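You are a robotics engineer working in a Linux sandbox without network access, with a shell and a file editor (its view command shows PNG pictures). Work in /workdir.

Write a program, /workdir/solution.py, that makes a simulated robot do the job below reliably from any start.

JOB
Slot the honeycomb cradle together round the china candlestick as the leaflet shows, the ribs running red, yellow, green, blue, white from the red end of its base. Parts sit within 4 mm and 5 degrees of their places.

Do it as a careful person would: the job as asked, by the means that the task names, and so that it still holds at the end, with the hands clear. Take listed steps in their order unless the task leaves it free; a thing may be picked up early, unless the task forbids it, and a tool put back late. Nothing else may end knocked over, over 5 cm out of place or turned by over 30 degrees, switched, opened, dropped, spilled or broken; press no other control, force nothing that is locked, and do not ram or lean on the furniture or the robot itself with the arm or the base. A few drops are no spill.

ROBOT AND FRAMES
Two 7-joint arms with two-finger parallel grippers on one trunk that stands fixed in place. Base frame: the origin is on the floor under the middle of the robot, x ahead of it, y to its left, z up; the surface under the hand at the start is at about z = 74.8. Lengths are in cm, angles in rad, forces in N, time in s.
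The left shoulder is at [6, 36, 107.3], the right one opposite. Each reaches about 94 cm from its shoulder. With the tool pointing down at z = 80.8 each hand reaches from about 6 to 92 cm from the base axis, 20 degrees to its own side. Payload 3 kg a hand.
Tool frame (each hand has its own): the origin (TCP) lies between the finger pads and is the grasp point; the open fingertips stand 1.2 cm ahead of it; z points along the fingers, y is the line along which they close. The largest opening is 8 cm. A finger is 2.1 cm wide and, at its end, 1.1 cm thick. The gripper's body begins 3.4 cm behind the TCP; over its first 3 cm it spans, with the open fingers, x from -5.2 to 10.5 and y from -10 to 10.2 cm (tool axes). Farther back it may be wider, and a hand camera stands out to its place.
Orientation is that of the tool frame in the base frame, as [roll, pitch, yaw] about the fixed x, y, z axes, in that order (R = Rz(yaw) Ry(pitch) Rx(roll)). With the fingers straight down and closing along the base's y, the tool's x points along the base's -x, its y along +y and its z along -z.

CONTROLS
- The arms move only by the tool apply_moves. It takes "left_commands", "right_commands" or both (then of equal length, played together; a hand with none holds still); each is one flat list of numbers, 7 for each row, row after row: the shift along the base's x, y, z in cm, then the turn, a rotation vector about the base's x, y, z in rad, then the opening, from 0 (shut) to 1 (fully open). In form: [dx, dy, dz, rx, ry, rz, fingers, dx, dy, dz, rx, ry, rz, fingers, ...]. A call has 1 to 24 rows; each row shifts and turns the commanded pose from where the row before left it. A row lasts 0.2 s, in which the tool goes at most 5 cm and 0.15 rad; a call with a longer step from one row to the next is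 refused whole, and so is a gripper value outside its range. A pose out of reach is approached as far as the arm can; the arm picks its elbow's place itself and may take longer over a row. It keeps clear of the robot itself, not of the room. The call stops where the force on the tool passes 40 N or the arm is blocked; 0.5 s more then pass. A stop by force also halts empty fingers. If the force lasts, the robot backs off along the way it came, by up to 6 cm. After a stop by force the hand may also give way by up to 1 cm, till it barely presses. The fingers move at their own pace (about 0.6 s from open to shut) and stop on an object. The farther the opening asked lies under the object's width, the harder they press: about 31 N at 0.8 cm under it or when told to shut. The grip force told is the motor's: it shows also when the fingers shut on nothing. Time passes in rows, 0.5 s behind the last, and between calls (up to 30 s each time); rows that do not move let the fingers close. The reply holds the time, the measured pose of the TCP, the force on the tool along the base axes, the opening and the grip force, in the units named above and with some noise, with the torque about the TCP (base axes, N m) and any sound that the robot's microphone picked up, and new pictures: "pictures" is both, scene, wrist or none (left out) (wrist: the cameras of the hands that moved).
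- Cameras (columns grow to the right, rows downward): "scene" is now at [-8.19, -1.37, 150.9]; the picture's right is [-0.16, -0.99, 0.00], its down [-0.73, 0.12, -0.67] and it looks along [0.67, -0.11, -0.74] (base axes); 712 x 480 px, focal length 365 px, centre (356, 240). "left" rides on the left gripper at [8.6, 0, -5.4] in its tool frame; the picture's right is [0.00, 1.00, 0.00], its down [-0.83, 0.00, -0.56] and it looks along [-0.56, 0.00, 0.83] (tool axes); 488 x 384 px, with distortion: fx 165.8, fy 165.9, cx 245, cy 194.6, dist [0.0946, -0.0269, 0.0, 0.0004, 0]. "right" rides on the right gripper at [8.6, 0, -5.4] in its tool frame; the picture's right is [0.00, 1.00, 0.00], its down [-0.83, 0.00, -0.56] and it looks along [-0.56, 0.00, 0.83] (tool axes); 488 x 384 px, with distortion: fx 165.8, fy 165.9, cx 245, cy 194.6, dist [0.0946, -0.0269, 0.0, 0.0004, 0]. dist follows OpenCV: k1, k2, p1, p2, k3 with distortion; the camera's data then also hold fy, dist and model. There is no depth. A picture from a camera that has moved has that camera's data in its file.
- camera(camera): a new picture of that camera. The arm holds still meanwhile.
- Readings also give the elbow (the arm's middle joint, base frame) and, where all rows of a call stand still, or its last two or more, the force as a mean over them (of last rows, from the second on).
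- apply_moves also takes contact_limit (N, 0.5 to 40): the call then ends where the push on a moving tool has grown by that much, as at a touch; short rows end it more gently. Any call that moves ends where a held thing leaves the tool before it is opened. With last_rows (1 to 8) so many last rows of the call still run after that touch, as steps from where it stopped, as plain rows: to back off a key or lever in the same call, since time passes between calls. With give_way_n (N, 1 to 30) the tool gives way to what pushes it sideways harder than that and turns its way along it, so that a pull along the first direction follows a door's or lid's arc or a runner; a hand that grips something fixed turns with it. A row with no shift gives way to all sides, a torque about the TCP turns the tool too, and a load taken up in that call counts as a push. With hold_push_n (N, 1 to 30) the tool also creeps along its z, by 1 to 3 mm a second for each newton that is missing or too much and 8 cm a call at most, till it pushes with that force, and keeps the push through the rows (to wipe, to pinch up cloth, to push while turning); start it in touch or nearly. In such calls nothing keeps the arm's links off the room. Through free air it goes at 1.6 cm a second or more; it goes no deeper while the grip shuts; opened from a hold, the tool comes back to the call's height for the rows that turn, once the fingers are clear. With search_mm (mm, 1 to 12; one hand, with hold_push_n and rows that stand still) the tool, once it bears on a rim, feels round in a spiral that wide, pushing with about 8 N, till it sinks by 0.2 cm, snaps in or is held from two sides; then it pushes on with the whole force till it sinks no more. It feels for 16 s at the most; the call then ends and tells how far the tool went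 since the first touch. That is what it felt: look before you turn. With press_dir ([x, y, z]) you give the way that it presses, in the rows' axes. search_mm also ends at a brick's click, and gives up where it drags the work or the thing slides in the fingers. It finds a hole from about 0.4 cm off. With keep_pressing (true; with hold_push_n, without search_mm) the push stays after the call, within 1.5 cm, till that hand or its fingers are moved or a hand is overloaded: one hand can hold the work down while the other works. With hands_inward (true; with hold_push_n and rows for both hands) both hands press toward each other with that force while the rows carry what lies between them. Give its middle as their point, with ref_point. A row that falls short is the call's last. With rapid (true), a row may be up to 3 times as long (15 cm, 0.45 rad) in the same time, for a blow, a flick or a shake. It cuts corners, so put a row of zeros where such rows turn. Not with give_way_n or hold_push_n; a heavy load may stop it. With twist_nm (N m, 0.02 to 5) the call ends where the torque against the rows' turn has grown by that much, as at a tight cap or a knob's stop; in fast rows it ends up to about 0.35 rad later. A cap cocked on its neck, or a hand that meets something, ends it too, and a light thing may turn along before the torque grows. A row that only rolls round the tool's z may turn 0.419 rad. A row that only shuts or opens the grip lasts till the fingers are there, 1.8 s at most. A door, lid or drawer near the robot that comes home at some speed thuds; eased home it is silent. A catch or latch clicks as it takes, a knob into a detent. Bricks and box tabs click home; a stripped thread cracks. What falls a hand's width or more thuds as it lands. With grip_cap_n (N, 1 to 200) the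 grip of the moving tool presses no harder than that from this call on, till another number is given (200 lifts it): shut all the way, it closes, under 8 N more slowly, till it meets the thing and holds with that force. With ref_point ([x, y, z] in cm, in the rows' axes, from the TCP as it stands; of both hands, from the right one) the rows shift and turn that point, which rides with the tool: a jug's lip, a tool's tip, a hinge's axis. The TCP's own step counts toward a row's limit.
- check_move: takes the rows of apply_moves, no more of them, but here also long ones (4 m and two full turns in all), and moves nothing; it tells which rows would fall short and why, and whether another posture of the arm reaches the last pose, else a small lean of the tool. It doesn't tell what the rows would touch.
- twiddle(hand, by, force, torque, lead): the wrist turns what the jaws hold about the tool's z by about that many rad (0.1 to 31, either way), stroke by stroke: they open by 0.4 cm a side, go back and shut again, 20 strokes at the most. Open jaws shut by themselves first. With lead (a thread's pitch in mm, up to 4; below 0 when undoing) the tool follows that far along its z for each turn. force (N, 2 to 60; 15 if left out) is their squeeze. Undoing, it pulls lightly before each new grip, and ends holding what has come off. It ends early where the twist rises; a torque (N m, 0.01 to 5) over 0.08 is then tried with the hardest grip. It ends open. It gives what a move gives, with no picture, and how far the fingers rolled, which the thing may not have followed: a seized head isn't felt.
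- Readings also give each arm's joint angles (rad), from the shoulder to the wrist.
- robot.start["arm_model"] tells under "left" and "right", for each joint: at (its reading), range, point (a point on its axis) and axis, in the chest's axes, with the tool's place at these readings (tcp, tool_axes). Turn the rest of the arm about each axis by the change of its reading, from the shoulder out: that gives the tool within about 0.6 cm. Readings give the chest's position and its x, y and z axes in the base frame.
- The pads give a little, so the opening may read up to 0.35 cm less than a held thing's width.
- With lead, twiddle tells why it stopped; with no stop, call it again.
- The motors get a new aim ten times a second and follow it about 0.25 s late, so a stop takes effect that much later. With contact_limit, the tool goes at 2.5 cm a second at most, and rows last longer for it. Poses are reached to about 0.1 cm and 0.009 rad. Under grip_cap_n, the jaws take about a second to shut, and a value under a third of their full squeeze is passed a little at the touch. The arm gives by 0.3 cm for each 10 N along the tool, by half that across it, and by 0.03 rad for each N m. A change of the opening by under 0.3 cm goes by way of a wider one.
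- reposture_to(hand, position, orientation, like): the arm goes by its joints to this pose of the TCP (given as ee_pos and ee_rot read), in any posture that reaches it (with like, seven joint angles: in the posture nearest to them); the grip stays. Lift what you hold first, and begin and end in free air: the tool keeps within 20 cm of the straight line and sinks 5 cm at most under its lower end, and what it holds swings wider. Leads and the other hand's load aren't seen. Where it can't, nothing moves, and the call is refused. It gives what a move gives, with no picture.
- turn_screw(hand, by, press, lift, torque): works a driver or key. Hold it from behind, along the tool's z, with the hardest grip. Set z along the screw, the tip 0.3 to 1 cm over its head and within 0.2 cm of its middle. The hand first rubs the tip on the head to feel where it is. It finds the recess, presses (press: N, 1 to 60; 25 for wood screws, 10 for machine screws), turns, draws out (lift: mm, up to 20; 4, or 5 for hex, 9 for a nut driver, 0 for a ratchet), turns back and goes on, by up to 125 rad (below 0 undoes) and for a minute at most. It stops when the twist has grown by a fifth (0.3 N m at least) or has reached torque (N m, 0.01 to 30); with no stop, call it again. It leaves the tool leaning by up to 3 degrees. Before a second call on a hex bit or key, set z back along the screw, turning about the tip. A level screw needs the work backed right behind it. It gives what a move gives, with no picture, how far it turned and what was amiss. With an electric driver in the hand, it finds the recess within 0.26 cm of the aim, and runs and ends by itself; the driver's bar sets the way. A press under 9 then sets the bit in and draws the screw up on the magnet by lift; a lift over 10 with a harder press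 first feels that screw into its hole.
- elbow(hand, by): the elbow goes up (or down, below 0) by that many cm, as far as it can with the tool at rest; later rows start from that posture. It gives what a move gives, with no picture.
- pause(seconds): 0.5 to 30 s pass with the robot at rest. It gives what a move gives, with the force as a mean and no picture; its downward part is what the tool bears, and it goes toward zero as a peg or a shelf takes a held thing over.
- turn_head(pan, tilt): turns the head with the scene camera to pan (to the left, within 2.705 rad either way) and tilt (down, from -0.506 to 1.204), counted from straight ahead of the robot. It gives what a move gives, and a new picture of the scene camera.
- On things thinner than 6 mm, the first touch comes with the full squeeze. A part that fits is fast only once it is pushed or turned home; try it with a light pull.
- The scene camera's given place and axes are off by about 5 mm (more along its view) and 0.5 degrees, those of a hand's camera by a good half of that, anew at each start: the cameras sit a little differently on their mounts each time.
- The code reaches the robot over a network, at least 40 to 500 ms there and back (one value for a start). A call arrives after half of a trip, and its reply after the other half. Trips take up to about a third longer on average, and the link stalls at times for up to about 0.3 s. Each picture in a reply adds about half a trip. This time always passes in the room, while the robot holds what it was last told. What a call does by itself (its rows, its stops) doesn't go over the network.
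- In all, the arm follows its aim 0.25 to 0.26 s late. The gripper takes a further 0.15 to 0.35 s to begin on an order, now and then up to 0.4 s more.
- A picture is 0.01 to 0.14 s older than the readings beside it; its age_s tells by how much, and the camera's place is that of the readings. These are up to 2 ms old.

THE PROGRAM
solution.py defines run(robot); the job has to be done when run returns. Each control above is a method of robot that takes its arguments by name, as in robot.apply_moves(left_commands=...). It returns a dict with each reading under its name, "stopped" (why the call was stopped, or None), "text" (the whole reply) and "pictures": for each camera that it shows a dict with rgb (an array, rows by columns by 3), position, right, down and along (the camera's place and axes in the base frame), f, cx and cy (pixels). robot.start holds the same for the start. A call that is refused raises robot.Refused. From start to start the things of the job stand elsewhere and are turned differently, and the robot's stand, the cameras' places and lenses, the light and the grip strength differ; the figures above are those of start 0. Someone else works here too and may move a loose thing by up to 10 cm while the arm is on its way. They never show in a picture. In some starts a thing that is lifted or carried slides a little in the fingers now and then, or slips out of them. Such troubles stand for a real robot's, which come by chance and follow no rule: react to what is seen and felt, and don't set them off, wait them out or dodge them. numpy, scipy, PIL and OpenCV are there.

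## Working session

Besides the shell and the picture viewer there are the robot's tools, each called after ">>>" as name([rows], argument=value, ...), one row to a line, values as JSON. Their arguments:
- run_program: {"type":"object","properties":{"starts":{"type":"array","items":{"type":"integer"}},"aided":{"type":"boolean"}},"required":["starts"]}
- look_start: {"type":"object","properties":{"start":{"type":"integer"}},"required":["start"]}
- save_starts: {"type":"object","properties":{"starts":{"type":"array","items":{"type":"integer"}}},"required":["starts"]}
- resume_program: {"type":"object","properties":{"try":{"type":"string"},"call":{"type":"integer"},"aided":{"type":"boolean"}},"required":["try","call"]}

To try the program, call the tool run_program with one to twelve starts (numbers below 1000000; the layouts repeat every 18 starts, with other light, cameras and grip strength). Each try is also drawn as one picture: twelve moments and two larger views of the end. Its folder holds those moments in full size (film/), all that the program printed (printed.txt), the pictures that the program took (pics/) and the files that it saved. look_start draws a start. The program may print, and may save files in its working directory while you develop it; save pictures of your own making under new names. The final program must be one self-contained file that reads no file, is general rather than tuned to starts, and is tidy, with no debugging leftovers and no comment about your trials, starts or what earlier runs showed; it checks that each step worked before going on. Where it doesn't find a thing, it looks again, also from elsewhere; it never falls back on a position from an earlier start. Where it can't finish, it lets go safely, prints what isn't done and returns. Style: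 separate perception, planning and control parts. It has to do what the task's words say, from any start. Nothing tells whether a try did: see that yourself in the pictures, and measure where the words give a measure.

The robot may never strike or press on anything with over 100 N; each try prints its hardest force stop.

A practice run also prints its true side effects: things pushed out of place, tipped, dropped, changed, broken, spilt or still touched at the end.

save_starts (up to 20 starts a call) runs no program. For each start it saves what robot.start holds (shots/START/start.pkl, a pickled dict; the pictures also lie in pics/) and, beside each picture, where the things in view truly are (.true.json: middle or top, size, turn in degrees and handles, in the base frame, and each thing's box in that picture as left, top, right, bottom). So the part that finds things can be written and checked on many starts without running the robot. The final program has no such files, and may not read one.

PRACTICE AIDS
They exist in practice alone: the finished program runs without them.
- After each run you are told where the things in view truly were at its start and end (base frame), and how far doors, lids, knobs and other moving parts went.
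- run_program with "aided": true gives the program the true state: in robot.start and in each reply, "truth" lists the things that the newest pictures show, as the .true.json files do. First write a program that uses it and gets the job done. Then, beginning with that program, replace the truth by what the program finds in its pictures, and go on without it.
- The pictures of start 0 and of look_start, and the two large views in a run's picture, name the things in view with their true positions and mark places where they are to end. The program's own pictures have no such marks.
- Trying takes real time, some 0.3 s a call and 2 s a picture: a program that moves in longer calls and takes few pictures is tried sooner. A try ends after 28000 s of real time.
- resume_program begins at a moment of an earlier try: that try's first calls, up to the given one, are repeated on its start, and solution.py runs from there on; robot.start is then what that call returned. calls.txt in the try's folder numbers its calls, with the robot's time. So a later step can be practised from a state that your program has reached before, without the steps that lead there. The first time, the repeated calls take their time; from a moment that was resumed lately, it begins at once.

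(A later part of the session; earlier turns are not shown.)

>>> run_program(starts=[36,19,20,22,23,24,25,26,29,32], aided=true)

```text
start 36: the program ran to its end; ended at 979 s after 556 calls; force stops 0; side effects: none; picture: runs/010_start36/film.png
truly, at the start (base frame, cm): slotted side wall middle [75.5, 16.5, 79.4], turned -90.0 degrees; slotted top rail middle [89.9, 11.2, 75.8], turned 107.0 degrees; slotted side wall middle [78.6, 16.5, 79.4], turned -90.0 degrees; slotted top rail middle [72.4, 16.5, 76.6], turned -90.0 degrees; red-taped lower rib middle [56.5, 15.7, 77.3], turned 0.0 degrees; yellow-taped lower rib middle [56.5, 25.6, 77.3], turned 0.0 degrees; green-taped lower rib middle [56.5, 12.4, 77.3], turned 0.0 degrees; blue-taped lower rib middle [56.5, 22.3, 77.3], turned 0.0 degrees; white-taped lower rib middle [56.5, 19.0, 77.3], turned 0.0 degrees; red-taped upper rib middle [56.5, -34.7, 77.4], turned 0.0 degrees; yellow-taped upper rib middle [56.5, -44.6, 77.4], turned 0.0 degrees; green-taped upper rib middle [56.5, -38.0, 77.4], turned 0.0 degrees; blue-taped upper rib middle [56.5, -31.4, 77.4], turned 0.0 degrees; white-taped upper rib middle [56.5, -41.3, 77.4], turned 0.0 degrees; china candlestick middle [71.5, -36.7, 78.3], turned -9.0 degrees; cradle base middle [58.3, -9.5, 76.3], turned -90.0 degrees
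truly, at the end (base frame, cm): slotted side wall middle [53.3, -9.4, 80.9], turned -90.0 degrees; slotted top rail middle [61.2, -9.4, 86.1], turned 90.0 degrees; slotted side wall middle [63.3, -9.4, 80.9], turned -90.0 degrees; slotted top rail middle [55.6, -9.4, 86.1], turned -90.0 degrees; red-taped lower rib middle [58.4, -0.4, 78.8], turned 0.0 degrees; yellow-taped lower rib middle [58.4, -4.9, 78.8], turned 0.0 degrees; green-taped lower rib middle [58.4, -9.4, 78.8], turned -180.0 degrees; blue-taped lower rib middle [58.4, -13.9, 78.8], turned -180.0 degrees; white-taped lower rib middle [58.3, -18.4, 78.8], turned -180.0 degrees; red-taped upper rib middle [58.5, -0.4, 83.9], turned 0.0 degrees; yellow-taped upper rib middle [58.4, -4.9, 83.9], turned 0.0 degrees; green-taped upper rib middle [58.4, -9.4, 83.9], turned 0.0 degrees; blue-taped upper rib middle [58.4, -13.9, 83.9], turned 0.0 degrees; white-taped upper rib middle [58.4, -18.4, 83.9], turned 0.0 degrees; china candlestick middle [58.4, -9.6, 81.2], turned -153.0 degrees
[('correct', 'candlestick'), ('correct', 'candlestick')] ['The cradle stands round the candlestick.\n'] 556 calls 266 s cpu

start 19: the program ran to its end; ended at 901 s after 551 calls; force stops 0; side effects: none; picture: runs/010_start19/film.png
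truly, at the start (base frame, cm): slotted side wall middle [85.5, 11.5, 79.4], turned -90.0 degrees; slotted top rail middle [79.3, 11.5, 76.6], turned -90.0 degrees; slotted side wall middle [88.6, 11.5, 79.4], turned -90.0 degrees; slotted top rail middle [82.4, 11.5, 76.6], turned -90.0 degrees; red-taped lower rib middle [66.5, 10.7, 77.3], turned 0.0 degrees; yellow-taped lower rib middle [66.5, 20.6, 77.3], turned 0.0 degrees; green-taped lower rib middle [66.5, 7.4, 77.3], turned 0.0 degrees; blue-taped lower rib middle [66.5, 17.3, 77.3], turned 0.0 degrees; white-taped lower rib middle [66.5, 14.0, 77.3], turned 0.0 degrees; red-taped upper rib middle [66.5, -39.7, 77.4], turned 0.0 degrees; yellow-taped upper rib middle [66.5, -49.6, 77.4], turned 0.0 degrees; green-taped upper rib middle [66.5, -43.0, 77.4], turned 0.0 degrees; blue-taped upper rib middle [66.5, -36.4, 77.4], turned 0.0 degrees; white-taped upper rib middle [66.5, -46.3, 77.4], turned 0.0 degrees; china candlestick middle [81.5, -41.7, 78.3], turned -9.0 degrees; cradle base middle [68.3, -14.5, 76.3], turned -90.0 degrees
truly, at the end (base frame, cm): slotted side wall middle [63.4, -14.4, 80.9], turned -90.0 degrees; slotted top rail middle [65.6, -14.4, 86.1], turned -90.0 degrees; slotted side wall middle [73.4, -14.4, 80.9], turned -90.0 degrees; slotted top rail middle [71.2, -14.4, 86.1], turned -90.0 degrees; red-taped lower rib middle [68.3, -5.4, 78.8], turned 0.0 degrees; yellow-taped lower rib middle [68.4, -9.9, 78.8], turned 0.0 degrees; green-taped lower rib middle [68.4, -14.4, 78.8], turned 0.0 degrees; blue-taped lower rib middle [68.4, -18.9, 78.8], turned 0.0 degrees; white-taped lower rib middle [68.4, -23.4, 78.8], turned 0.0 degrees; red-taped upper rib middle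 [68.4, -5.4, 83.9], turned 0.0 degrees; yellow-taped upper rib middle [68.3, -9.9, 83.9], turned 0.0 degrees; green-taped upper rib middle [68.4, -14.4, 83.9], turned 0.0 degrees; blue-taped upper rib middle [68.4, -18.9, 83.9], turned 0.0 degrees; white-taped upper rib middle [68.4, -23.4, 83.9], turned 0.0 degrees; china candlestick middle [68.4, -14.6, 81.2], turned -2.0 degrees
[('correct', 'candlestick'), ('correct', 'candlestick')] ['The cradle stands round the candlestick.\n'] 551 calls 241 s cpu

start 20: the program ran to its end; ended at 663 s after 413 calls; force stops 0; side effects: none; picture: runs/010_start20/film.png
truly, at the start (base frame, cm): slotted side wall middle [80.5, 16.5, 79.4], turned -90.0 degrees; slotted top rail middle [74.3, 16.5, 76.6], turned -90.0 degrees; slotted side wall middle [83.6, 16.5, 79.4], turned -90.0 degrees; slotted top rail middle [77.4, 16.5, 76.6], turned -90.0 degrees; red-taped lower rib middle [61.5, 15.7, 77.3], turned 0.0 degrees; yellow-taped lower rib middle [61.5, 25.6, 77.3], turned 0.0 degrees; green-taped lower rib middle [61.5, 12.4, 77.3], turned 0.0 degrees; blue-taped lower rib middle [61.5, 22.3, 77.3], turned 0.0 degrees; white-taped lower rib middle [61.5, 19.0, 77.3], turned 0.0 degrees; red-taped upper rib middle [61.5, -34.7, 77.4], turned 0.0 degrees; yellow-taped upper rib middle [61.5, -44.6, 77.4], turned 0.0 degrees; green-taped upper rib middle [61.5, -38.0, 77.4], turned 0.0 degrees; blue-taped upper rib middle [61.5, -31.4, 77.4], turned 0.0 degrees; white-taped upper rib middle [61.5, -41.3, 77.4], turned 0.0 degrees; china candlestick middle [76.5, -36.7, 78.3], turned -9.0 degrees; cradle base middle [63.3, -9.5, 76.3], turned -90.0 degrees
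truly, at the end (base frame, cm): slotted side wall middle [58.3, -9.5, 80.9], turned -90.0 degrees; slotted top rail middle [74.3, 16.5, 76.6], turned -90.0 degrees; slotted side wall middle [68.3, -9.4, 80.9], turned -90.0 degrees; slotted top rail middle [77.4, 16.5, 76.6], turned -90.0 degrees; red-taped lower rib middle [63.3, -0.5, 78.8], turned 0.0 degrees; yellow-taped lower rib middle [63.3, -5.0, 78.8], turned 0.0 degrees; green-taped lower rib middle [63.3, -9.5, 78.8], turned 0.0 degrees; blue-taped lower rib middle [63.3, -13.9, 78.8], turned -180.0 degrees; white-taped lower rib middle [59.3, 13.8, 76.5], turned -21.0 degrees; red-taped upper rib middle [61.5, -34.7, 77.4], turned 0.0 degrees; yellow-taped upper rib middle [61.5, -44.6, 77.4], turned 0.0 degrees; green-taped upper rib middle [61.5, -38.0, 77.4], turned 0.0 degrees; blue-taped upper rib middle [61.5, -31.4, 77.4], turned 0.0 degrees; white-taped upper rib middle [61.5, -41.3, 77.4], turned 0.0 degrees; china candlestick middle [76.5, -36.7, 78.3], turned -9.0 degrees
[('search', 'white lower rib')] ['Stopped: the white lower rib is not to be seen standing on the bench.  Not in place: white lower rib, candlestick, red upper rib, yellow upper rib, green upper rib, blue upper rib, white upper rib, to'] 413 calls 231 s cpu

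start 22: the program ran to its end; ended at 989 s after 570 calls; force stops 0; side effects: none; picture: runs/010_start22/film.png
truly, at the start (base frame, cm): slotted side wall middle [85.5, 21.5, 79.4], turned -90.0 degrees; slotted top rail middle [79.3, 21.5, 76.6], turned -90.0 degrees; slotted side wall middle [88.6, 21.5, 79.4], turned -90.0 degrees; slotted top rail middle [82.4, 21.5, 76.6], turned -90.0 degrees; red-taped lower rib middle [66.5, 20.7, 77.3], turned 0.0 degrees; yellow-taped lower rib middle [66.5, 30.6, 77.3], turned 0.0 degrees; green-taped lower rib middle [66.5, 17.4, 77.3], turned 0.0 degrees; blue-taped lower rib middle [66.5, 27.3, 77.3], turned 0.0 degrees; white-taped lower rib middle [66.5, 24.0, 77.3], turned 0.0 degrees; red-taped upper rib middle [66.5, -29.7, 77.4], turned 0.0 degrees; yellow-taped upper rib middle [66.5, -39.6, 77.4], turned 0.0 degrees; green-taped upper rib middle [66.5, -33.0, 77.4], turned 0.0 degrees; blue-taped upper rib middle [66.5, -26.4, 77.4], turned 0.0 degrees; white-taped upper rib middle [66.5, -36.3, 77.4], turned 0.0 degrees; china candlestick middle [81.5, -31.7, 78.3], turned -9.0 degrees; cradle base middle [68.3, -4.5, 76.3], turned -90.0 degrees
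truly, at the end (base frame, cm): slotted side wall middle [63.3, -4.5, 80.9], turned -90.0 degrees; slotted top rail middle [65.5, -4.5, 86.1], turned -90.0 degrees; slotted side wall middle [73.3, -4.5, 80.9], turned -90.0 degrees; slotted top rail middle [71.0, -4.5, 86.1], turned -90.0 degrees; red-taped lower rib middle [68.3, 4.6, 78.8], turned 0.0 degrees; yellow-taped lower rib middle [68.3, 0.1, 78.8], turned 0.0 degrees; green-taped lower rib middle [68.3, -4.4, 78.8], turned 0.0 degrees; blue-taped lower rib middle [68.3, -9.0, 78.8], turned 0.0 degrees; white-taped lower rib middle [68.3, -13.4, 78.8], turned 0.0 degrees; red-taped upper rib middle [68.3, 4.5, 83.9], turned 0.0 degrees; yellow-taped upper rib middle [68.3, 0.0, 83.9], turned 0.0 degrees; green-taped upper rib middle [68.2, -4.5, 83.9], turned 0.0 degrees; blue-taped upper rib middle [68.2, -9.0, 83.9], turned 0.0 degrees; white-taped upper rib middle [68.2, -13.5, 83.9], turned 0.0 degrees; china candlestick middle [68.3, -4.6, 81.2], turned -176.0 degrees
[('pick_up', 'side wall'), ('correct', 'candlestick')] ['The cradle stands round the candlestick.\n'] 570 calls 248 s cpu

start 23: the program ran to its end; ended at 1067 s after 597 calls; force stops 1, the hardest at 49 N; side effects: none; picture: runs/010_start23/film.png
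truly, at the start (base frame, cm): slotted side wall middle [75.5, 16.5, 79.4], turned -90.0 degrees; slotted top rail middle [69.3, 16.5, 76.6], turned -90.0 degrees; slotted side wall middle [78.6, 16.5, 79.4], turned -90.0 degrees; slotted top rail middle [72.4, 16.5, 76.6], turned -90.0 degrees; red-taped lower rib middle [56.5, 15.7, 77.3], turned 0.0 degrees; yellow-taped lower rib middle [56.5, 25.6, 77.3], turned 0.0 degrees; green-taped lower rib middle [56.5, 12.4, 77.3], turned 0.0 degrees; blue-taped lower rib middle [56.5, 22.3, 77.3], turned 0.0 degrees; white-taped lower rib middle [56.5, 19.0, 77.3], turned 0.0 degrees; red-taped upper rib middle [56.5, -34.7, 77.4], turned 0.0 degrees; yellow-taped upper rib middle [56.5, -44.6, 77.4], turned 0.0 degrees; green-taped upper rib middle [56.5, -38.0, 77.4], turned 0.0 degrees; blue-taped upper rib middle [56.5, -31.4, 77.4], turned 0.0 degrees; white-taped upper rib middle [56.5, -41.3, 77.4], turned 0.0 degrees; china candlestick middle [71.5, -36.7, 78.3], turned -9.0 degrees; cradle base middle [58.3, -9.5, 76.3], turned -90.0 degrees
truly, at the end (base frame, cm): slotted side wall middle [53.4, -9.4, 80.9], turned -90.0 degrees; slotted top rail middle [55.6, -9.4, 86.1], turned -90.0 degrees; slotted side wall middle [63.4, -9.4, 80.9], turned -90.0 degrees; slotted top rail middle [61.1, -9.4, 86.1], turned -90.0 degrees; red-taped lower rib middle [58.4, -0.3, 78.8], turned 0.0 degrees; yellow-taped lower rib middle [58.4, -4.9, 78.8], turned 0.0 degrees; green-taped lower rib middle [58.4, -9.4, 78.8], turned -180.0 degrees; blue-taped lower rib middle [58.4, -13.9, 78.8], turned -180.0 degrees; white-taped lower rib middle [58.4, -18.4, 78.8], turned -180.0 degrees; red-taped upper rib middle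 [58.3, -0.4, 83.9], turned 0.0 degrees; yellow-taped upper rib middle [58.4, -4.9, 83.9], turned 0.0 degrees; green-taped upper rib middle [58.4, -9.4, 83.9], turned 0.0 degrees; blue-taped upper rib middle [58.4, -13.9, 83.9], turned 0.0 degrees; white-taped upper rib middle [58.4, -18.4, 83.9], turned 0.0 degrees; china candlestick middle [58.4, -9.6, 81.2], turned -2.0 degrees
[('search', 'candlestick'), ('deliver', 'candlestick'), ('correct', 'candlestick'), ('correct', 'candlestick')] ['The cradle stands round the candlestick.\n'] 597 calls 267 s cpu

start 24: the program ran to its end; ended at 946 s after 602 calls; force stops 0; side effects: none; picture: runs/010_start24/film.png
truly, at the start (base frame, cm): slotted side wall middle [80.6, 26.5, 79.4], turned -90.0 degrees; slotted top rail middle [74.4, 26.5, 76.6], turned -90.0 degrees; slotted side wall middle [83.7, 26.5, 79.4], turned -90.0 degrees; slotted top rail middle [78.8, -0.1, 75.8], turned -91.0 degrees; red-taped lower rib middle [61.5, 25.7, 77.3], turned 0.0 degrees; yellow-taped lower rib middle [61.5, 35.6, 77.3], turned 0.0 degrees; green-taped lower rib middle [61.5, 22.4, 77.3], turned 0.0 degrees; blue-taped lower rib middle [61.5, 32.3, 77.3], turned 0.0 degrees; white-taped lower rib middle [61.5, 29.0, 77.3], turned 0.0 degrees; red-taped upper rib middle [61.5, -24.7, 77.4], turned 0.0 degrees; yellow-taped upper rib middle [61.5, -34.6, 77.4], turned 0.0 degrees; green-taped upper rib middle [61.5, -28.0, 77.4], turned 0.0 degrees; blue-taped upper rib middle [61.5, -21.4, 77.4], turned 0.0 degrees; white-taped upper rib middle [61.5, -31.3, 77.4], turned 0.0 degrees; china candlestick middle [76.5, -26.7, 78.3], turned -9.0 degrees; cradle base middle [63.3, 0.5, 76.3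], turned -90.0 degrees
truly, at the end (base frame, cm): slotted side wall middle [58.3, 0.6, 80.9], turned -90.0 degrees; slotted top rail middle [66.2, 0.6, 86.1], turned -90.0 degrees; slotted side wall middle [68.3, 0.6, 80.9], turned -90.0 degrees; slotted top rail middle [60.6, 0.6, 86.1], turned 90.0 degrees; red-taped lower rib middle [63.3, 9.6, 78.8], turned 0.0 degrees; yellow-taped lower rib middle [63.3, 5.1, 78.8], turned 0.0 degrees; green-taped lower rib middle [63.3, 0.6, 78.8], turned 0.0 degrees; blue-taped lower rib middle [63.3, -3.9, 78.8], turned 180.0 degrees; white-taped lower rib middle [63.3, -8.4, 78.8], turned -180.0 degrees; red-taped upper rib middle [63.4, 9.6, 83.9], turned 0.0 degrees; yellow-taped upper rib middle [63.4, 5.1, 83.9], turned 0.0 degrees; green-taped upper rib middle [63.4, 0.6, 83.9], turned 0.0 degrees; blue-taped upper rib middle [63.4, -3.9, 83.9], turned 0.0 degrees; white-taped upper rib middle [63.4, -8.4, 83.9], turned 0.0 degrees; china candlestick middle [63.3, 0.4, 81.2], turned -8.0 degrees
[('correct', 'candlestick'), ('correct', 'candlestick')] ['The cradle stands round the candlestick.\n'] 602 calls 294 s cpu

start 25: the program ran to its end; ended at 743 s after 496 calls; force stops 0; side effects: none; picture: runs/010_start25/film.png
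truly, at the start (base frame, cm): slotted side wall middle [85.5, 16.5, 79.4], turned -90.0 degrees; slotted top rail middle [79.3, 16.5, 76.6], turned -90.0 degrees; slotted side wall middle [88.6, 16.5, 79.4], turned -90.0 degrees; slotted top rail middle [82.4, 16.5, 76.6], turned -90.0 degrees; red-taped lower rib middle [66.5, 15.7, 77.3], turned 0.0 degrees; yellow-taped lower rib middle [66.5, 25.6, 77.3], turned 0.0 degrees; green-taped lower rib middle [66.5, 12.4, 77.3], turned 0.0 degrees; blue-taped lower rib middle [66.5, 22.3, 77.3], turned 0.0 degrees; white-taped lower rib middle [66.5, 19.0, 77.3], turned 0.0 degrees; red-taped upper rib middle [66.5, -34.7, 77.4], turned 0.0 degrees; yellow-taped upper rib middle [66.5, -44.6, 77.4], turned 0.0 degrees; green-taped upper rib middle [66.5, -38.0, 77.4], turned 0.0 degrees; blue-taped upper rib middle [66.5, -31.4, 77.4], turned 0.0 degrees; white-taped upper rib middle [66.5, -41.3, 77.4], turned 0.0 degrees; china candlestick middle [81.5, -36.7, 78.3], turned -9.0 degrees; cradle base middle [68.3, -9.5, 76.3], turned -90.0 degrees
truly, at the end (base frame, cm): slotted side wall middle [63.2, -9.5, 80.9], turned -90.0 degrees; slotted top rail middle [79.3, 16.5, 76.6], turned -90.0 degrees; slotted side wall middle [87.8, 16.5, 79.4], turned -90.0 degrees; slotted top rail middle [82.4, 16.5, 76.6], turned -90.0 degrees; red-taped lower rib middle [66.5, 15.7, 77.3], turned 0.0 degrees; yellow-taped lower rib middle [66.5, 25.6, 77.3], turned 0.0 degrees; green-taped lower rib middle [66.5, 12.4, 77.3], turned 0.0 degrees; blue-taped lower rib middle [66.5, 22.3, 77.3], turned 0.0 degrees; white-taped lower rib middle [66.5, 19.0, 77.3], turned 0.0 degrees; red-taped upper rib middle [66.5,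 -34.7, 77.4], turned 0.0 degrees; yellow-taped upper rib middle [66.5, -44.6, 77.4], turned 0.0 degrees; green-taped upper rib middle [66.5, -38.0, 77.4], turned 0.0 degrees; blue-taped upper rib middle [66.5, -31.4, 77.4], turned 0.0 degrees; white-taped upper rib middle [66.5, -41.3, 77.4], turned 0.0 degrees; china candlestick middle [81.5, -36.7, 78.3], turned -9.0 degrees
[('search', 'side wall'), ('prepare', 'side wall'), ('search', 'side wall'), ('prepare', 'side wall'), ('search', 'side wall'), ('prepare', 'side wall'), ('search', 'side wall'), ('prepare', 'side wall'), ('search', 'side wall'), ('prepare', 'side wall'), ('search', 'side wall'), ('prepare', 'side wall')] ['Stopped: the side wall could not be moved.  Not in place: side wall, red lower rib, yellow lower rib, green lower rib, blue lower rib, white lower rib, candlestick, red upper rib, yellow upper rib, gr'] 496 calls 311 s cpu

start 26: the program ran to its end; ended at 1008 s after 610 calls; force stops 0; side effects: none; picture: runs/010_start26/film.png
truly, at the start (base frame, cm): slotted side wall middle [75.6, 16.5, 79.4], turned -90.0 degrees; slotted top rail middle [77.7, -15.3, 75.8], turned 84.0 degrees; slotted side wall middle [78.7, 16.5, 79.4], turned -90.0 degrees; slotted top rail middle [72.5, 16.5, 76.6], turned -90.0 degrees; red-taped lower rib middle [56.5, 15.7, 77.3], turned 0.0 degrees; yellow-taped lower rib middle [56.5, 25.6, 77.3], turned 0.0 degrees; green-taped lower rib middle [56.5, 12.4, 77.3], turned 0.0 degrees; blue-taped lower rib middle [56.5, 22.3, 77.3], turned 0.0 degrees; white-taped lower rib middle [56.5, 19.0, 77.3], turned 0.0 degrees; red-taped upper rib middle [56.5, -34.7, 77.4], turned 0.0 degrees; yellow-taped upper rib middle [56.5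, -44.6, 77.4], turned 0.0 degrees; green-taped upper rib middle [56.5, -38.0, 77.4], turned 0.0 degrees; blue-taped upper rib middle [56.5, -31.4, 77.4], turned 0.0 degrees; white-taped upper rib middle [56.5, -41.3, 77.4], turned 0.0 degrees; china candlestick middle [71.5, -36.7, 78.3], turned -9.0 degrees; cradle base middle [58.3, -9.5, 76.3], turned -90.0 degrees
truly, at the end (base frame, cm): slotted side wall middle [53.3, -9.4, 80.9], turned -90.0 degrees; slotted top rail middle [61.2, -9.5, 86.1], turned 90.0 degrees; slotted side wall middle [63.3, -9.4, 80.9], turned -90.0 degrees; slotted top rail middle [55.6, -9.4, 86.1], turned -90.0 degrees; red-taped lower rib middle [58.3, -0.4, 78.8], turned 0.0 degrees; yellow-taped lower rib middle [58.3, -4.9, 78.8], turned 0.0 degrees; green-taped lower rib middle [58.3, -9.4, 78.8], turned 180.0 degrees; blue-taped lower rib middle [58.3, -13.9, 78.8], turned 180.0 degrees; white-taped lower rib middle [58.3, -18.4, 78.8], turned 180.0 degrees; red-taped upper rib middle [58.4, -0.4, 83.9], turned 0.0 degrees; yellow-taped upper rib middle [58.4, -4.9, 83.9], turned 0.0 degrees; green-taped upper rib middle [58.4, -9.4, 83.9], turned 0.0 degrees; blue-taped upper rib middle [58.4, -13.9, 83.9], turned 0.0 degrees; white-taped upper rib middle [58.4, -18.4, 83.9], turned 0.0 degrees; china candlestick middle [58.3, -9.6, 81.2], turned -1.0 degrees
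[('lower', 'candlestick'), ('search', 'candlestick'), ('deliver', 'candlestick'), ('correct', 'candlestick'), ('correct', 'candlestick')] ['The cradle stands round the candlestick.\n'] 610 calls 285 s cpu

start 29: the program ran to its end; ended at 698 s after 536 calls; force stops 0; side effects: none; picture: runs/010_start29/film.png
truly, at the start (base frame, cm): slotted side wall middle [60.6, 26.5, 79.4], turned -90.0 degrees; slotted top rail middle [54.4, 26.5, 76.6], turned -90.0 degrees; slotted side wall middle [63.7, 26.5, 79.4], turned -90.0 degrees; slotted top rail middle [77.9, 22.5, 75.8], turned 91.0 degrees; red-taped lower rib middle [41.5, 25.7, 77.3], turned 0.0 degrees; yellow-taped lower rib middle [41.5, 35.6, 77.3], turned 0.0 degrees; green-taped lower rib middle [41.5, 22.4, 77.3], turned 0.0 degrees; blue-taped lower rib middle [41.5, 32.3, 77.3], turned 0.0 degrees; white-taped lower rib middle [41.5, 29.0, 77.3], turned 0.0 degrees; red-taped upper rib middle [41.5, -24.7, 77.4], turned 0.0 degrees; yellow-taped upper rib middle [41.5, -34.6, 77.4], turned 0.0 degrees; green-taped upper rib middle [41.5, -28.0, 77.4], turned 0.0 degrees; blue-taped upper rib middle [41.5, -21.4, 77.4], turned 0.0 degrees; white-taped upper rib middle [41.5, -31.3, 77.4], turned 0.0 degrees; china candlestick middle [56.5, -26.7, 78.3], turned -9.0 degrees; leaflet middle [75.4, -16.8, 87.3], turned -84.0 degrees
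truly, at the end (base frame, cm): slotted side wall middle [38.3, 0.5, 80.9], turned -90.0 degrees; slotted top rail middle [54.4, 26.5, 76.6], turned -90.0 degrees; slotted side wall middle [48.3, 0.5, 80.9], turned -90.0 degrees; slotted top rail middle [77.9, 22.5, 75.8], turned 91.0 degrees; red-taped lower rib middle [43.3, 9.6, 78.8], turned 0.0 degrees; yellow-taped lower rib middle [41.5, 35.6, 77.3], turned 0.0 degrees; green-taped lower rib middle [41.5, 22.4, 77.3], turned 0.0 degrees; blue-taped lower rib middle [41.5, 32.3, 77.3], turned 0.0 degrees; white-taped lower rib middle [41.5, 29.0, 77.3], turned 0.0 degrees; red-taped upper rib middle [41.5, -24.7, 77.4], turned 0.0 degrees; yellow-taped upper rib middle [41.5, -34.6, 77.4], turned 0.0 degrees; green-taped upper rib middle [41.5, -28.0, 77.4], turned 0.0 degrees; blue-taped upper rib middle [41.5, -21.4, 77.4], turned 0.0 degrees; white-taped upper rib middle [41.5, -31.3, 77.4], turned 0.0 degrees; china candlestick middle [56.5, -26.7, 78.3], turned -9.0 degrees
[('pick_up', 'side wall'), ('prepare', 'yellow lower rib'), ('prepare', 'yellow lower rib'), ('prepare', 'yellow lower rib'), ('prepare', 'yellow lower rib'), ('prepare', 'yellow lower rib'), ('prepare', 'yellow lower rib')] ['Stopped: the yellow lower rib could not be moved.  Not in place: yellow lower rib, green lower rib, blue lower rib, white lower rib, candlestick, red upper rib, yellow upper rib, green upper rib, blue'] 536 calls 509 s cpu

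start 32: the program ran to its end; ended at 882 s after 559 calls; force stops 0; side effects: none; picture: runs/010_start32/film.png
truly, at the start (base frame, cm): slotted side wall middle [80.5, 11.5, 79.4], turned -90.0 degrees; slotted top rail middle [74.3, 11.5, 76.6], turned -90.0 degrees; slotted side wall middle [83.6, 11.5, 79.4], turned -90.0 degrees; slotted top rail middle [77.4, 11.5, 76.6], turned -90.0 degrees; red-taped lower rib middle [61.5, 10.7, 77.3], turned 0.0 degrees; yellow-taped lower rib middle [61.5, 20.6, 77.3], turned 0.0 degrees; green-taped lower rib middle [61.5, 7.4, 77.3], turned 0.0 degrees; blue-taped lower rib middle [61.5, 17.3, 77.3], turned 0.0 degrees; white-taped lower rib middle [61.5, 14.0, 77.3], turned 0.0 degrees; red-taped upper rib middle [61.5, -39.7, 77.4], turned 0.0 degrees; yellow-taped upper rib middle [61.5, -49.6, 77.4], turned 0.0 degrees; green-taped upper rib middle [61.5, -43.0, 77.4], turned 0.0 degrees; blue-taped upper rib middle [61.5, -36.4, 77.4], turned 0.0 degrees; white-taped upper rib middle [61.5, -46.3, 77.4], turned 0.0 degrees; china candlestick middle [76.5, -41.7, 78.3], turned -9.0 degrees; cradle base middle [63.3, -14.5, 76.3], turned -90.0 degrees
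truly, at the end (base frame, cm): slotted side wall middle [58.3, -14.3, 80.9], turned -90.0 degrees; slotted top rail middle [60.5, -14.3, 86.1], turned -90.0 degrees; slotted side wall middle [68.3, -14.3, 80.9], turned -90.0 degrees; slotted top rail middle [66.1, -14.3, 86.1], turned -90.0 degrees; red-taped lower rib middle [63.4, -5.3, 78.8], turned 0.0 degrees; yellow-taped lower rib middle [63.4, -9.9, 78.8], turned 0.0 degrees; green-taped lower rib middle [63.4, -14.4, 78.8], turned 0.0 degrees; blue-taped lower rib middle [63.3, -18.9, 78.8], turned -180.0 degrees; white-taped lower rib middle [63.3, -23.3, 78.8], turned -180.0 degrees; red-taped upper rib middle [63.4, -5.3, 83.9], turned 0.0 degrees; yellow-taped upper rib middle [63.4, -9.8, 83.9], turned 0.0 degrees; green-taped upper rib middle [63.4, -14.3, 83.9], turned 0.0 degrees; blue-taped upper rib middle [63.3, -18.8, 83.9], turned 0.0 degrees; white-taped upper rib middle [63.3, -23.3, 83.9], turned 0.0 degrees; china candlestick middle [63.3, -14.5, 81.2], turned -178.0 degrees
[('correct', 'candlestick'), ('correct', 'candlestick')] ['The cradle stands round the candlestick.\n'] 559 calls 258 s cpu
```

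```bash
cd /workdir; awk '/===== fit .*white lower/{c++} c==1' runs/010_start20/dev.txt | head -22 | cut -c1-330; echo; awk '/===== fit .*side wall/{c++} c>=1' runs/010_start25/dev.txt | head -52 | cut -c1-170
```

```text
===== fit ['white lower rib']
   plan left at [7.25 0.   4.2 ] z [-0.47  0.   -0.88] yaw 0 -180 lean [ 0.01 -0.43] [0.23 0.04] cost 8.4 stretch 66.9 60.3 bend 1.41 0.35
  #252 440.6 l look_closely n24 [61.39, 2.66, 88.69] F [-0.8, -0.1, -0.4] [-0.01, 0.03, -0.02] w 7.97 0.1 q [ 0.5  0.5  0.   1.8 -0.   0.8  0.1] 
  #253 444.1 l look_closely n14 [66.21, 17.82, 84.6] F [0.17, 0.43, -0.01] [-0.02, -0.01, -0.01] w 7.97 0.1 q [ 0.2  0.8 -0.   1.4  0.4  1.4  0.5] 
  #256 448.1 l look_closely n11 [66.06, 21.29, 84.67] F [0.09, 0.3, -0.11] [-0.02, 0.0, -0.04] w 7.97 0.0 q [ 0.3  0.9 -0.   1.3 -0.1  1.5 -0.2] 
   settle 0.23
   prepared white lower rib true off [-0.04 -0.05 -0.14] yaw 0.0 0.0 tilt 0 
  #259 451.9 l pick_up n7 [68.8, 19.19, 82.02] F [-0.1, 0.0, -1.2] [-0.02, -0.01, 0.02] w 1.8 0.1 q [ 0.2  0.9 -0.   1.2  0.1  1.4  0.2] 
  #260 453.2 l pick_up n3 [68.89, 18.98, 82.0] F [-0.1, -0.14, -0.17] [0.02, 0.0, -0.01] w 1.8 0.1 q [ 0.2  0.9 -0.   1.2  0.1  1.4  0.2] 
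  #261 454.8 l pick_up n4 [68.68, 19.0, 82.06] F [0.0, -0.25, 0.29] [-0.01, 0.02, 0.01] w 1.8 0.0 q [ 0.2  0.9 -0.   1.2  0.1  1.4  0.2] 
   still 0.21
  #264 458.6 l pick_up n6 [68.8, 19.07, 79.1] F [-0.9, 0.6, 0.1] [-0.01, 0.04, -0.03] w 1.8 0.0 q [ 0.2  1.  -0.   1.2  0.1  1.4  0.2] 
  #265 460.3 l pick_up n3 [68.8, 19.08, 79.1] F [-0.13, -0.05, -0.11] [0.0, -0.01, -0.02] w 0.94 26.9 q [ 0.2  1.  -0.   1.2  0.1  1.4  0.2] 
  #266 462.1 l pick_up n5 [68.81, 19.0, 81.65] F [0.4, 0.0, -0.4] [-0.01, 0.04, 0.02] w 0.94 27.0 q [ 0.2  0.9 -0.   1.2  0.1  1.4  0.2] 
  #268 466.7 l deliver n24 [64.66, 6.59, 93.35] F [-1.2, -0.6, -1.1] [0.03, -0.04, -0.07] w 0.0 20.9 q [ 0.5  0.8  0.1  1.3 -0.3  1.6 -0.4] stopped in row 13 (left hand): the held thing left the tool; the commanded pose is now the measured one
  #269 468.5 l let_go n3 [64.67, 6.75, 93.39] F [0.15, 0.05, 0.06] [-0.01, 0.01, -0.01] w 0.99 0.0 q [ 0.5  0.8  0.1  1.3 -0.3  1.6 -0.4] 
  #270 470.2 l let_go n5 [64.62, 6.7, 99.45] F [-0.5, -0.9, 0.0] [-0.03, 0.02, -0.01] w 0.99 0.1 q [ 0.5  0.7  0.1  1.2 -0.3  1.7 -0.4] 
===== search ['white lower rib']
  #272 473.7 l search n7 [56.19, 0.55, 90.01] F [-0.26, -0.34, -0.72] [0.01, 0.03, 0.03] w 8.01 0.0 q [ 0.6  0.8  0.1  1.4 -0.3  1.6 -0.3] 
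  #275 476.9 l search n7 [56.05, 14.7, 90.15] F [-0.01, 0.43, -0.34] [0.03, -0.04, 0.04] w 8.01 0.1 q [ 0.4  0.5  0.1  1.8 -0.3  1.4 -0.4] 
  #278 480.1 l search n7 [70.14, 14.51, 90.06] F [0.44, 0.01, 0.51] [-0.01, -0.01, -0.01] w 8.01 0.0 q [ 0.4  1.   0.   1.  -0.4  1.7 -0.5] 
  #281 483.1 l search n7 [67.02, -0.41, 89.98] F [0.18, -0.68, 0.01] [0.02, -0.01, 0.01] w 8.01 0.0 q [ 0.6  1.   0.1  1.  -0.5  1.6 -0.8] 

===== fit ['side wall']
   plan left at [2.25 0.   8.4 ] z [-0.  0. -1.] yaw -90 -90 lean [-9.59  0.06] [0.49 0.05] cost 6.0 stretch 68.2 63.2 bend 0.82 0.89
  #71 113.0 l look_closely n10 [85.07, 14.17, 88.43] F [0.58, 0.47, 0.27] [0.01, -0.02, -0.03] w 8.02 0.1 q [ 0.2  1.   0.2  1.2 -0.9  0.8 -1.7] 
  #74 115.2 l look_closely n5 [76.2, 13.62, 88.83] F [-1.26, 0.21, -0.35] [0.04, -0.03, -0.01] w 8.02 0.1 q [ 0.2  0.7  0.2  1.6 -1.1  0.7 -1.5] 
   settle 0.18
   prepared side wall true off [-0.07 -0.05  0.22] yaw -90.0 90.2 tilt 0 
  #77 119.2 l pick_up n12 [84.18, 18.8, 87.21] F [0.29, -0.14, 0.2] [0.03, 0.02, -0.04] w 4.9 0.1 q [ 0.   1.   0.4  1.1 -0.4  0.9 -1.2] 
  #78 120.6 l pick_up n4 [84.17, 18.91, 87.31] F [-0.18, -0.12, -0.04] [-0.04, 0.0, 0.04] w 4.9 0.0 q [ 0.   1.   0.4  1.1 -0.4  0.9 -1.2] 
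  #79 122.1 l pick_up n4 [84.04, 18.74, 87.24] F [0.15, 0.01, 0.41] [-0.01, 0.01, 0.01] w 4.9 0.0 q [ 0.   1.   0.3  1.1 -0.4  0.9 -1.1] 
   still 0.1
  #82 125.5 l pick_up n9 [84.16, 18.89, 82.86] F [0.2, 1.0, 0.6] [-0.01, -0.06, 0.06] w 4.9 0.0 q [ 0.   1.1  0.3  1.1 -0.4  0.8 -1.2] 
  #83 127.3 l pick_up n3 [84.25, 18.88, 83.0] F [-0.47, 0.48, 2.79] [-0.02, -0.12, 0.0] w 0.92 26.9 q [ 0.   1.1  0.3  1.1 -0.4  0.9 -1.2] 
  #84 128.9 l pick_up n4 [83.82, 18.71, 85.17] F [-0.2, -0.3, 0.3] [0.04, 0.02, -0.01] w 0.92 26.9 q [ 0.   1.   0.3  1.1 -0.4  0.9 -1.2] 
  #86 133.4 l deliver n15 [63.3, -7.12, 87.78] F [0.4, 0.8, -0.5] [0.02, -0.01, -0.02] w 0.92 27.1 q [ 0.3  0.8  0.5  1.5 -0.4  1.  -0.7] 
  #87 134.8 l deliver n4 [63.48, -7.18, 87.81] F [0.03, -0.06, 0.0] [-0.01, -0.01, -0.01] w 0.92 27.0 q [ 0.3  0.8  0.5  1.5 -0.4  1.  -0.7] 
  #88 136.0 l deliver n3 [63.48, -7.18, 87.89] F [-0.11, 0.01, 0.04] [0.01, -0.03, 0.0] w 0.92 26.8 q [ 0.3  0.8  0.5  1.4 -0.4  1.  -0.7] 
  #89 138.4 l lower n9 [63.25, -7.08, 84.56] F [0.2, 0.5, 1.5] [0.13, 0.02, 0.01] w 0.92 26.9 q [ 0.3  0.9  0.4  1.5 -0.4  0.9 -0.7] 
  #90 140.0 l let_go n3 [63.23, -7.12, 84.46] F [0.01, -0.01, 0.81] [0.0, -0.01, 0.0] w 1.82 0.1 q [ 0.3  0.8  0.4  1.5 -0.4  0.9 -0.7] 
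  #91 141.4 l let_go n4 [63.24, -7.25, 88.47] F [0.7, -0.6, 1.0] [0.01, 0.04, 0.03] w 1.82 0.0 q [ 0.3  0.8  0.5  1.5 -0.4  1.  -0.7] 
  #93 146.2 l look_closely n12 [62.73, -12.03, 90.3] F [-0.07, -0.07, 0.31] [-0.01, 0.03, 0.0] w 8.0 0.0 q [ 0.6  0.8  0.3  1.4 -1.   1.  -1.3] 
  #96 148.6 l look_closely n5 [54.01, -12.17, 90.26] F [-0.82, 0.32, -0.19] [0.02, -0.02, 0.05] w 8.0 0.0 q [ 0.6  0.6  0.4  1.7 -1.   1.  -1.1] 
   seat side wall [ 0.06 -0.19 -0.29] [ 0.12 -0.29 -0.02] 0.23
   RESULT side wall true off [-0.18 -0.06 -0.05] yaw -90.0 -90.0 tilt 0 
===== fit ['side wall']
   plan left at [6.75 0.   8.4 ] z [-0.  0. -1.] yaw -90 -90 lean [-10.24  -0.11] [0.49 0.05] cost 7.0 stretch 70.1 69.1 bend 0.89 1.08
  #100 157.8 l look_closely n13 [87.87, 13.88, 88.61] F [0.68, 0.1, -0.17] [-0.03, 0.0, 0.01] w 8.0 0.0 q [ 0.2  1.1  0.3  1.  -0.9  0.8 -1.8] 
  #103 160.3 l look_closely n5 [79.13, 13.82, 88.62] F [-0.81, -0.19, -0.05] [0.03, 0.0, -0.01] w 8.0 0.0 q [ 0.2  0.8  0.2  1.5 -1.   0.7 -1.6] 
   settle 0.02
===== search ['side wall']
  #106 163.0 l search n5 [75.43, 6.43, 89.96] F [-0.33, -0.45, 0.1] [0.0, 0.01, -0.02] w 8.0 0.2 q [ 0.2  0.7  0.3  1.5 -1.   0.8 -1.5] 
  #109 165.8 l search n7 [75.48, 20.36, 89.87] F [0.07, 0.7, -0.04] [0.0, -0.05, -0.02] w 8.0 0.1 q [ 0.1  0.6  0.2  1.8 -1.1  0.6 -1.5] 
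  #112 168.6 l search n7 [89.25, 20.7, 90.13] F [0.93, -0.12, 0.47] [0.03, -0.01, 0.03] w 8.0 0.0 q [ 0.1  1.   0.3  1.1 -0.9  0.8 -1.9] 
  #115 171.4 l search n7 [88.72, 9.62, 89.89] F [-0.22, -0.79, -0.21] [-0.01, 0.01, 0.01] w 8.0 0.1 q [ 0.1  1.1  0.4  1.  -0.9  0.6 -2.3] 
  #118 174.3 l search n7 [83.18, 13.42, 90.23] F [-0.28, 0.19, -0.17] [0.03, -0.05, 0.0] w 8.0 0.0 q [ 0.2  0.9  0.2  1.3 -0.9  0.7 -1.7] 
  #121 187.5 l search n24 [73.76, 18.24, 88.95] F [-0.6, -0.3, 0.5] [0.05, 0.03, 0.0] w 8.0 0.1 q [ 0.1  0.7  0.1  1.6 -0.1  0.9  0.2] 
  #122 189.3 l search n6 [73.24, 18.56, 88.96] F [-0.23, -0.04, 0.24] [-0.02, 0.02, 0.02] w 8.0 0.0 q [ 0.2  0.9  0.1  1.1 -0.   1.5  0.3] 
  #125 191.8 l search n6 [72.55, 12.43, 93.99] F [0.02, -0.66, 0.12] [0.0, 0.01, 0.02] w 8.0 0.0 q [ 0.2  0.6  0.1  1.5 -0.1  1.   0.4] 
  #128 197.8 l search n24 [78.96, 0.47, 93.55] F [0.0, -0.2, 0.1] [0.01, 0.03, -0.01] w 8.0 0.1 q [ 0.2  1.   0.5  1.  -0.6  1.1 -2.5] 
  #129 198.8 l search n2 [78.96, 0.47, 93.54] F [-0.16, 0.03, -0.1] [-0.03, -0.02, -0.02] w 8.0 0.1 q [ 0.2  1.   0.5  1.  -0.6  1.1 -2.5] 
  #132 203.7 l search n17 [68.67, -9.96, 92.79] F [-0.1, -0.23, 0.14] [-0.01, 0.0, 0.0] w 8.0 0.0 q [ 0.5  0.9  0.3  1.  -0.3  1.2 -0.5] 
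  #135 207.9 l search n14 [66.27, 10.66, 87.04] F [0.07, 0.36, 0.22] [0.02, 0.01, -0.03] w 8.0 0.1 q [ 0.4  0.8  0.2  1.5 -0.6  1.3 -0.7] 
  #138 211.0 l search n9 [73.58, 10.7, 91.04] F [0.17, -0.35, 0.28] [-0.01, 0.0, -0.03] w 8.0 0.1 q [ 0.2  0.7  0.3  1.6 -0.7  0.9 -1.5] 
  #141 213.4 l search n6 [82.78, 15.59, 90.87] F [0.53, 0.47, 0.23] [-0.02, -0.02, -0.02] w 8.0 0.0 q [ 0.1  0.8  0.2  1.4 -0.9  0.7 -1.7] 
  #144 216.4 l search n8 [78.71, 7.43, 92.25] F [-0.23, -0.49, 0.43] [0.04, -0.04, 0.03] w 8.0 0.0 q [ 0.   0.8  0.5  1.5 -0.8  0.7 -2.3] 
  #147 218.9 l search n6 [78.17, -5.25, 91.9] F [-0.09, -0.44, 0.39] [0.0, -0.03, 0.01] w 8.0 0.0 q [ 0.2  1.   0.6  1.1 -0.8  0.8 -2.6] 
  #150 222.2 l search n10 [64.8, -7.34, 89.76] F [-0.19, -0.23, -0.58] [0.03, 0.02, 0.0] w 8.0 0.2 q [ 0.3  0.8  0.5  1.5 -0.6  1.  -1.6] 
  #153 227.9 l park n22 [36.88, 40.28, 116.89] F [-0.29, 1.01, 0.25] [-0.01, 0.0, -0.01] w 8.0 0.0 q [-0.4 -0.8  0.2  2.5  0.1  1.4 -0.3] 
  #155 231.6 r search n14 [72.97, -37.24, 89.07] F [0.61, 0.24, -0.02] [-0.01, -0.01, -0.02] w 8.02 0.1 q [-0.2  0.8  0.2  1.2 -0.1  1.5  0.1] 
  #158 234.2 r search n6 [72.67, -31.6, 94.0] F [-0.01, 0.24, -0.11] [0.0, 0.01, 0.01] w 8.02 0.1 q [-0.2  0.5  0.3  1.7 -0.2  0.9  0.2] 
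  #161 236.8 r search n7 [82.18, -19.39, 94.62] F [0.21, 0.43, 0.41] [-0.02, -0.03, 0.04] w 8.02 0.1 q [ 0.   0.9  0.3  1.  -0.3  1.3 -0.2] 
  #164 240.0 r search n9 [69.51, -6.0, 91.64] F [-0.33, 0.44, -0.05] [-0.02, 0.0, 0.03] w 8.02 0.0 q [ 0.1  0.8  0.4  1.4 -0.4  1.2 -0.5] 
  #167 244.2 r search n14 [66.47, -29.72, 86.95] F [0.06, -0.47, -0.86] [0.01, 0.0, 0.01] w 8.02 0.1 q [-0.   0.6  0.3  1.8 -0.8  1.1 -0.8] 
```

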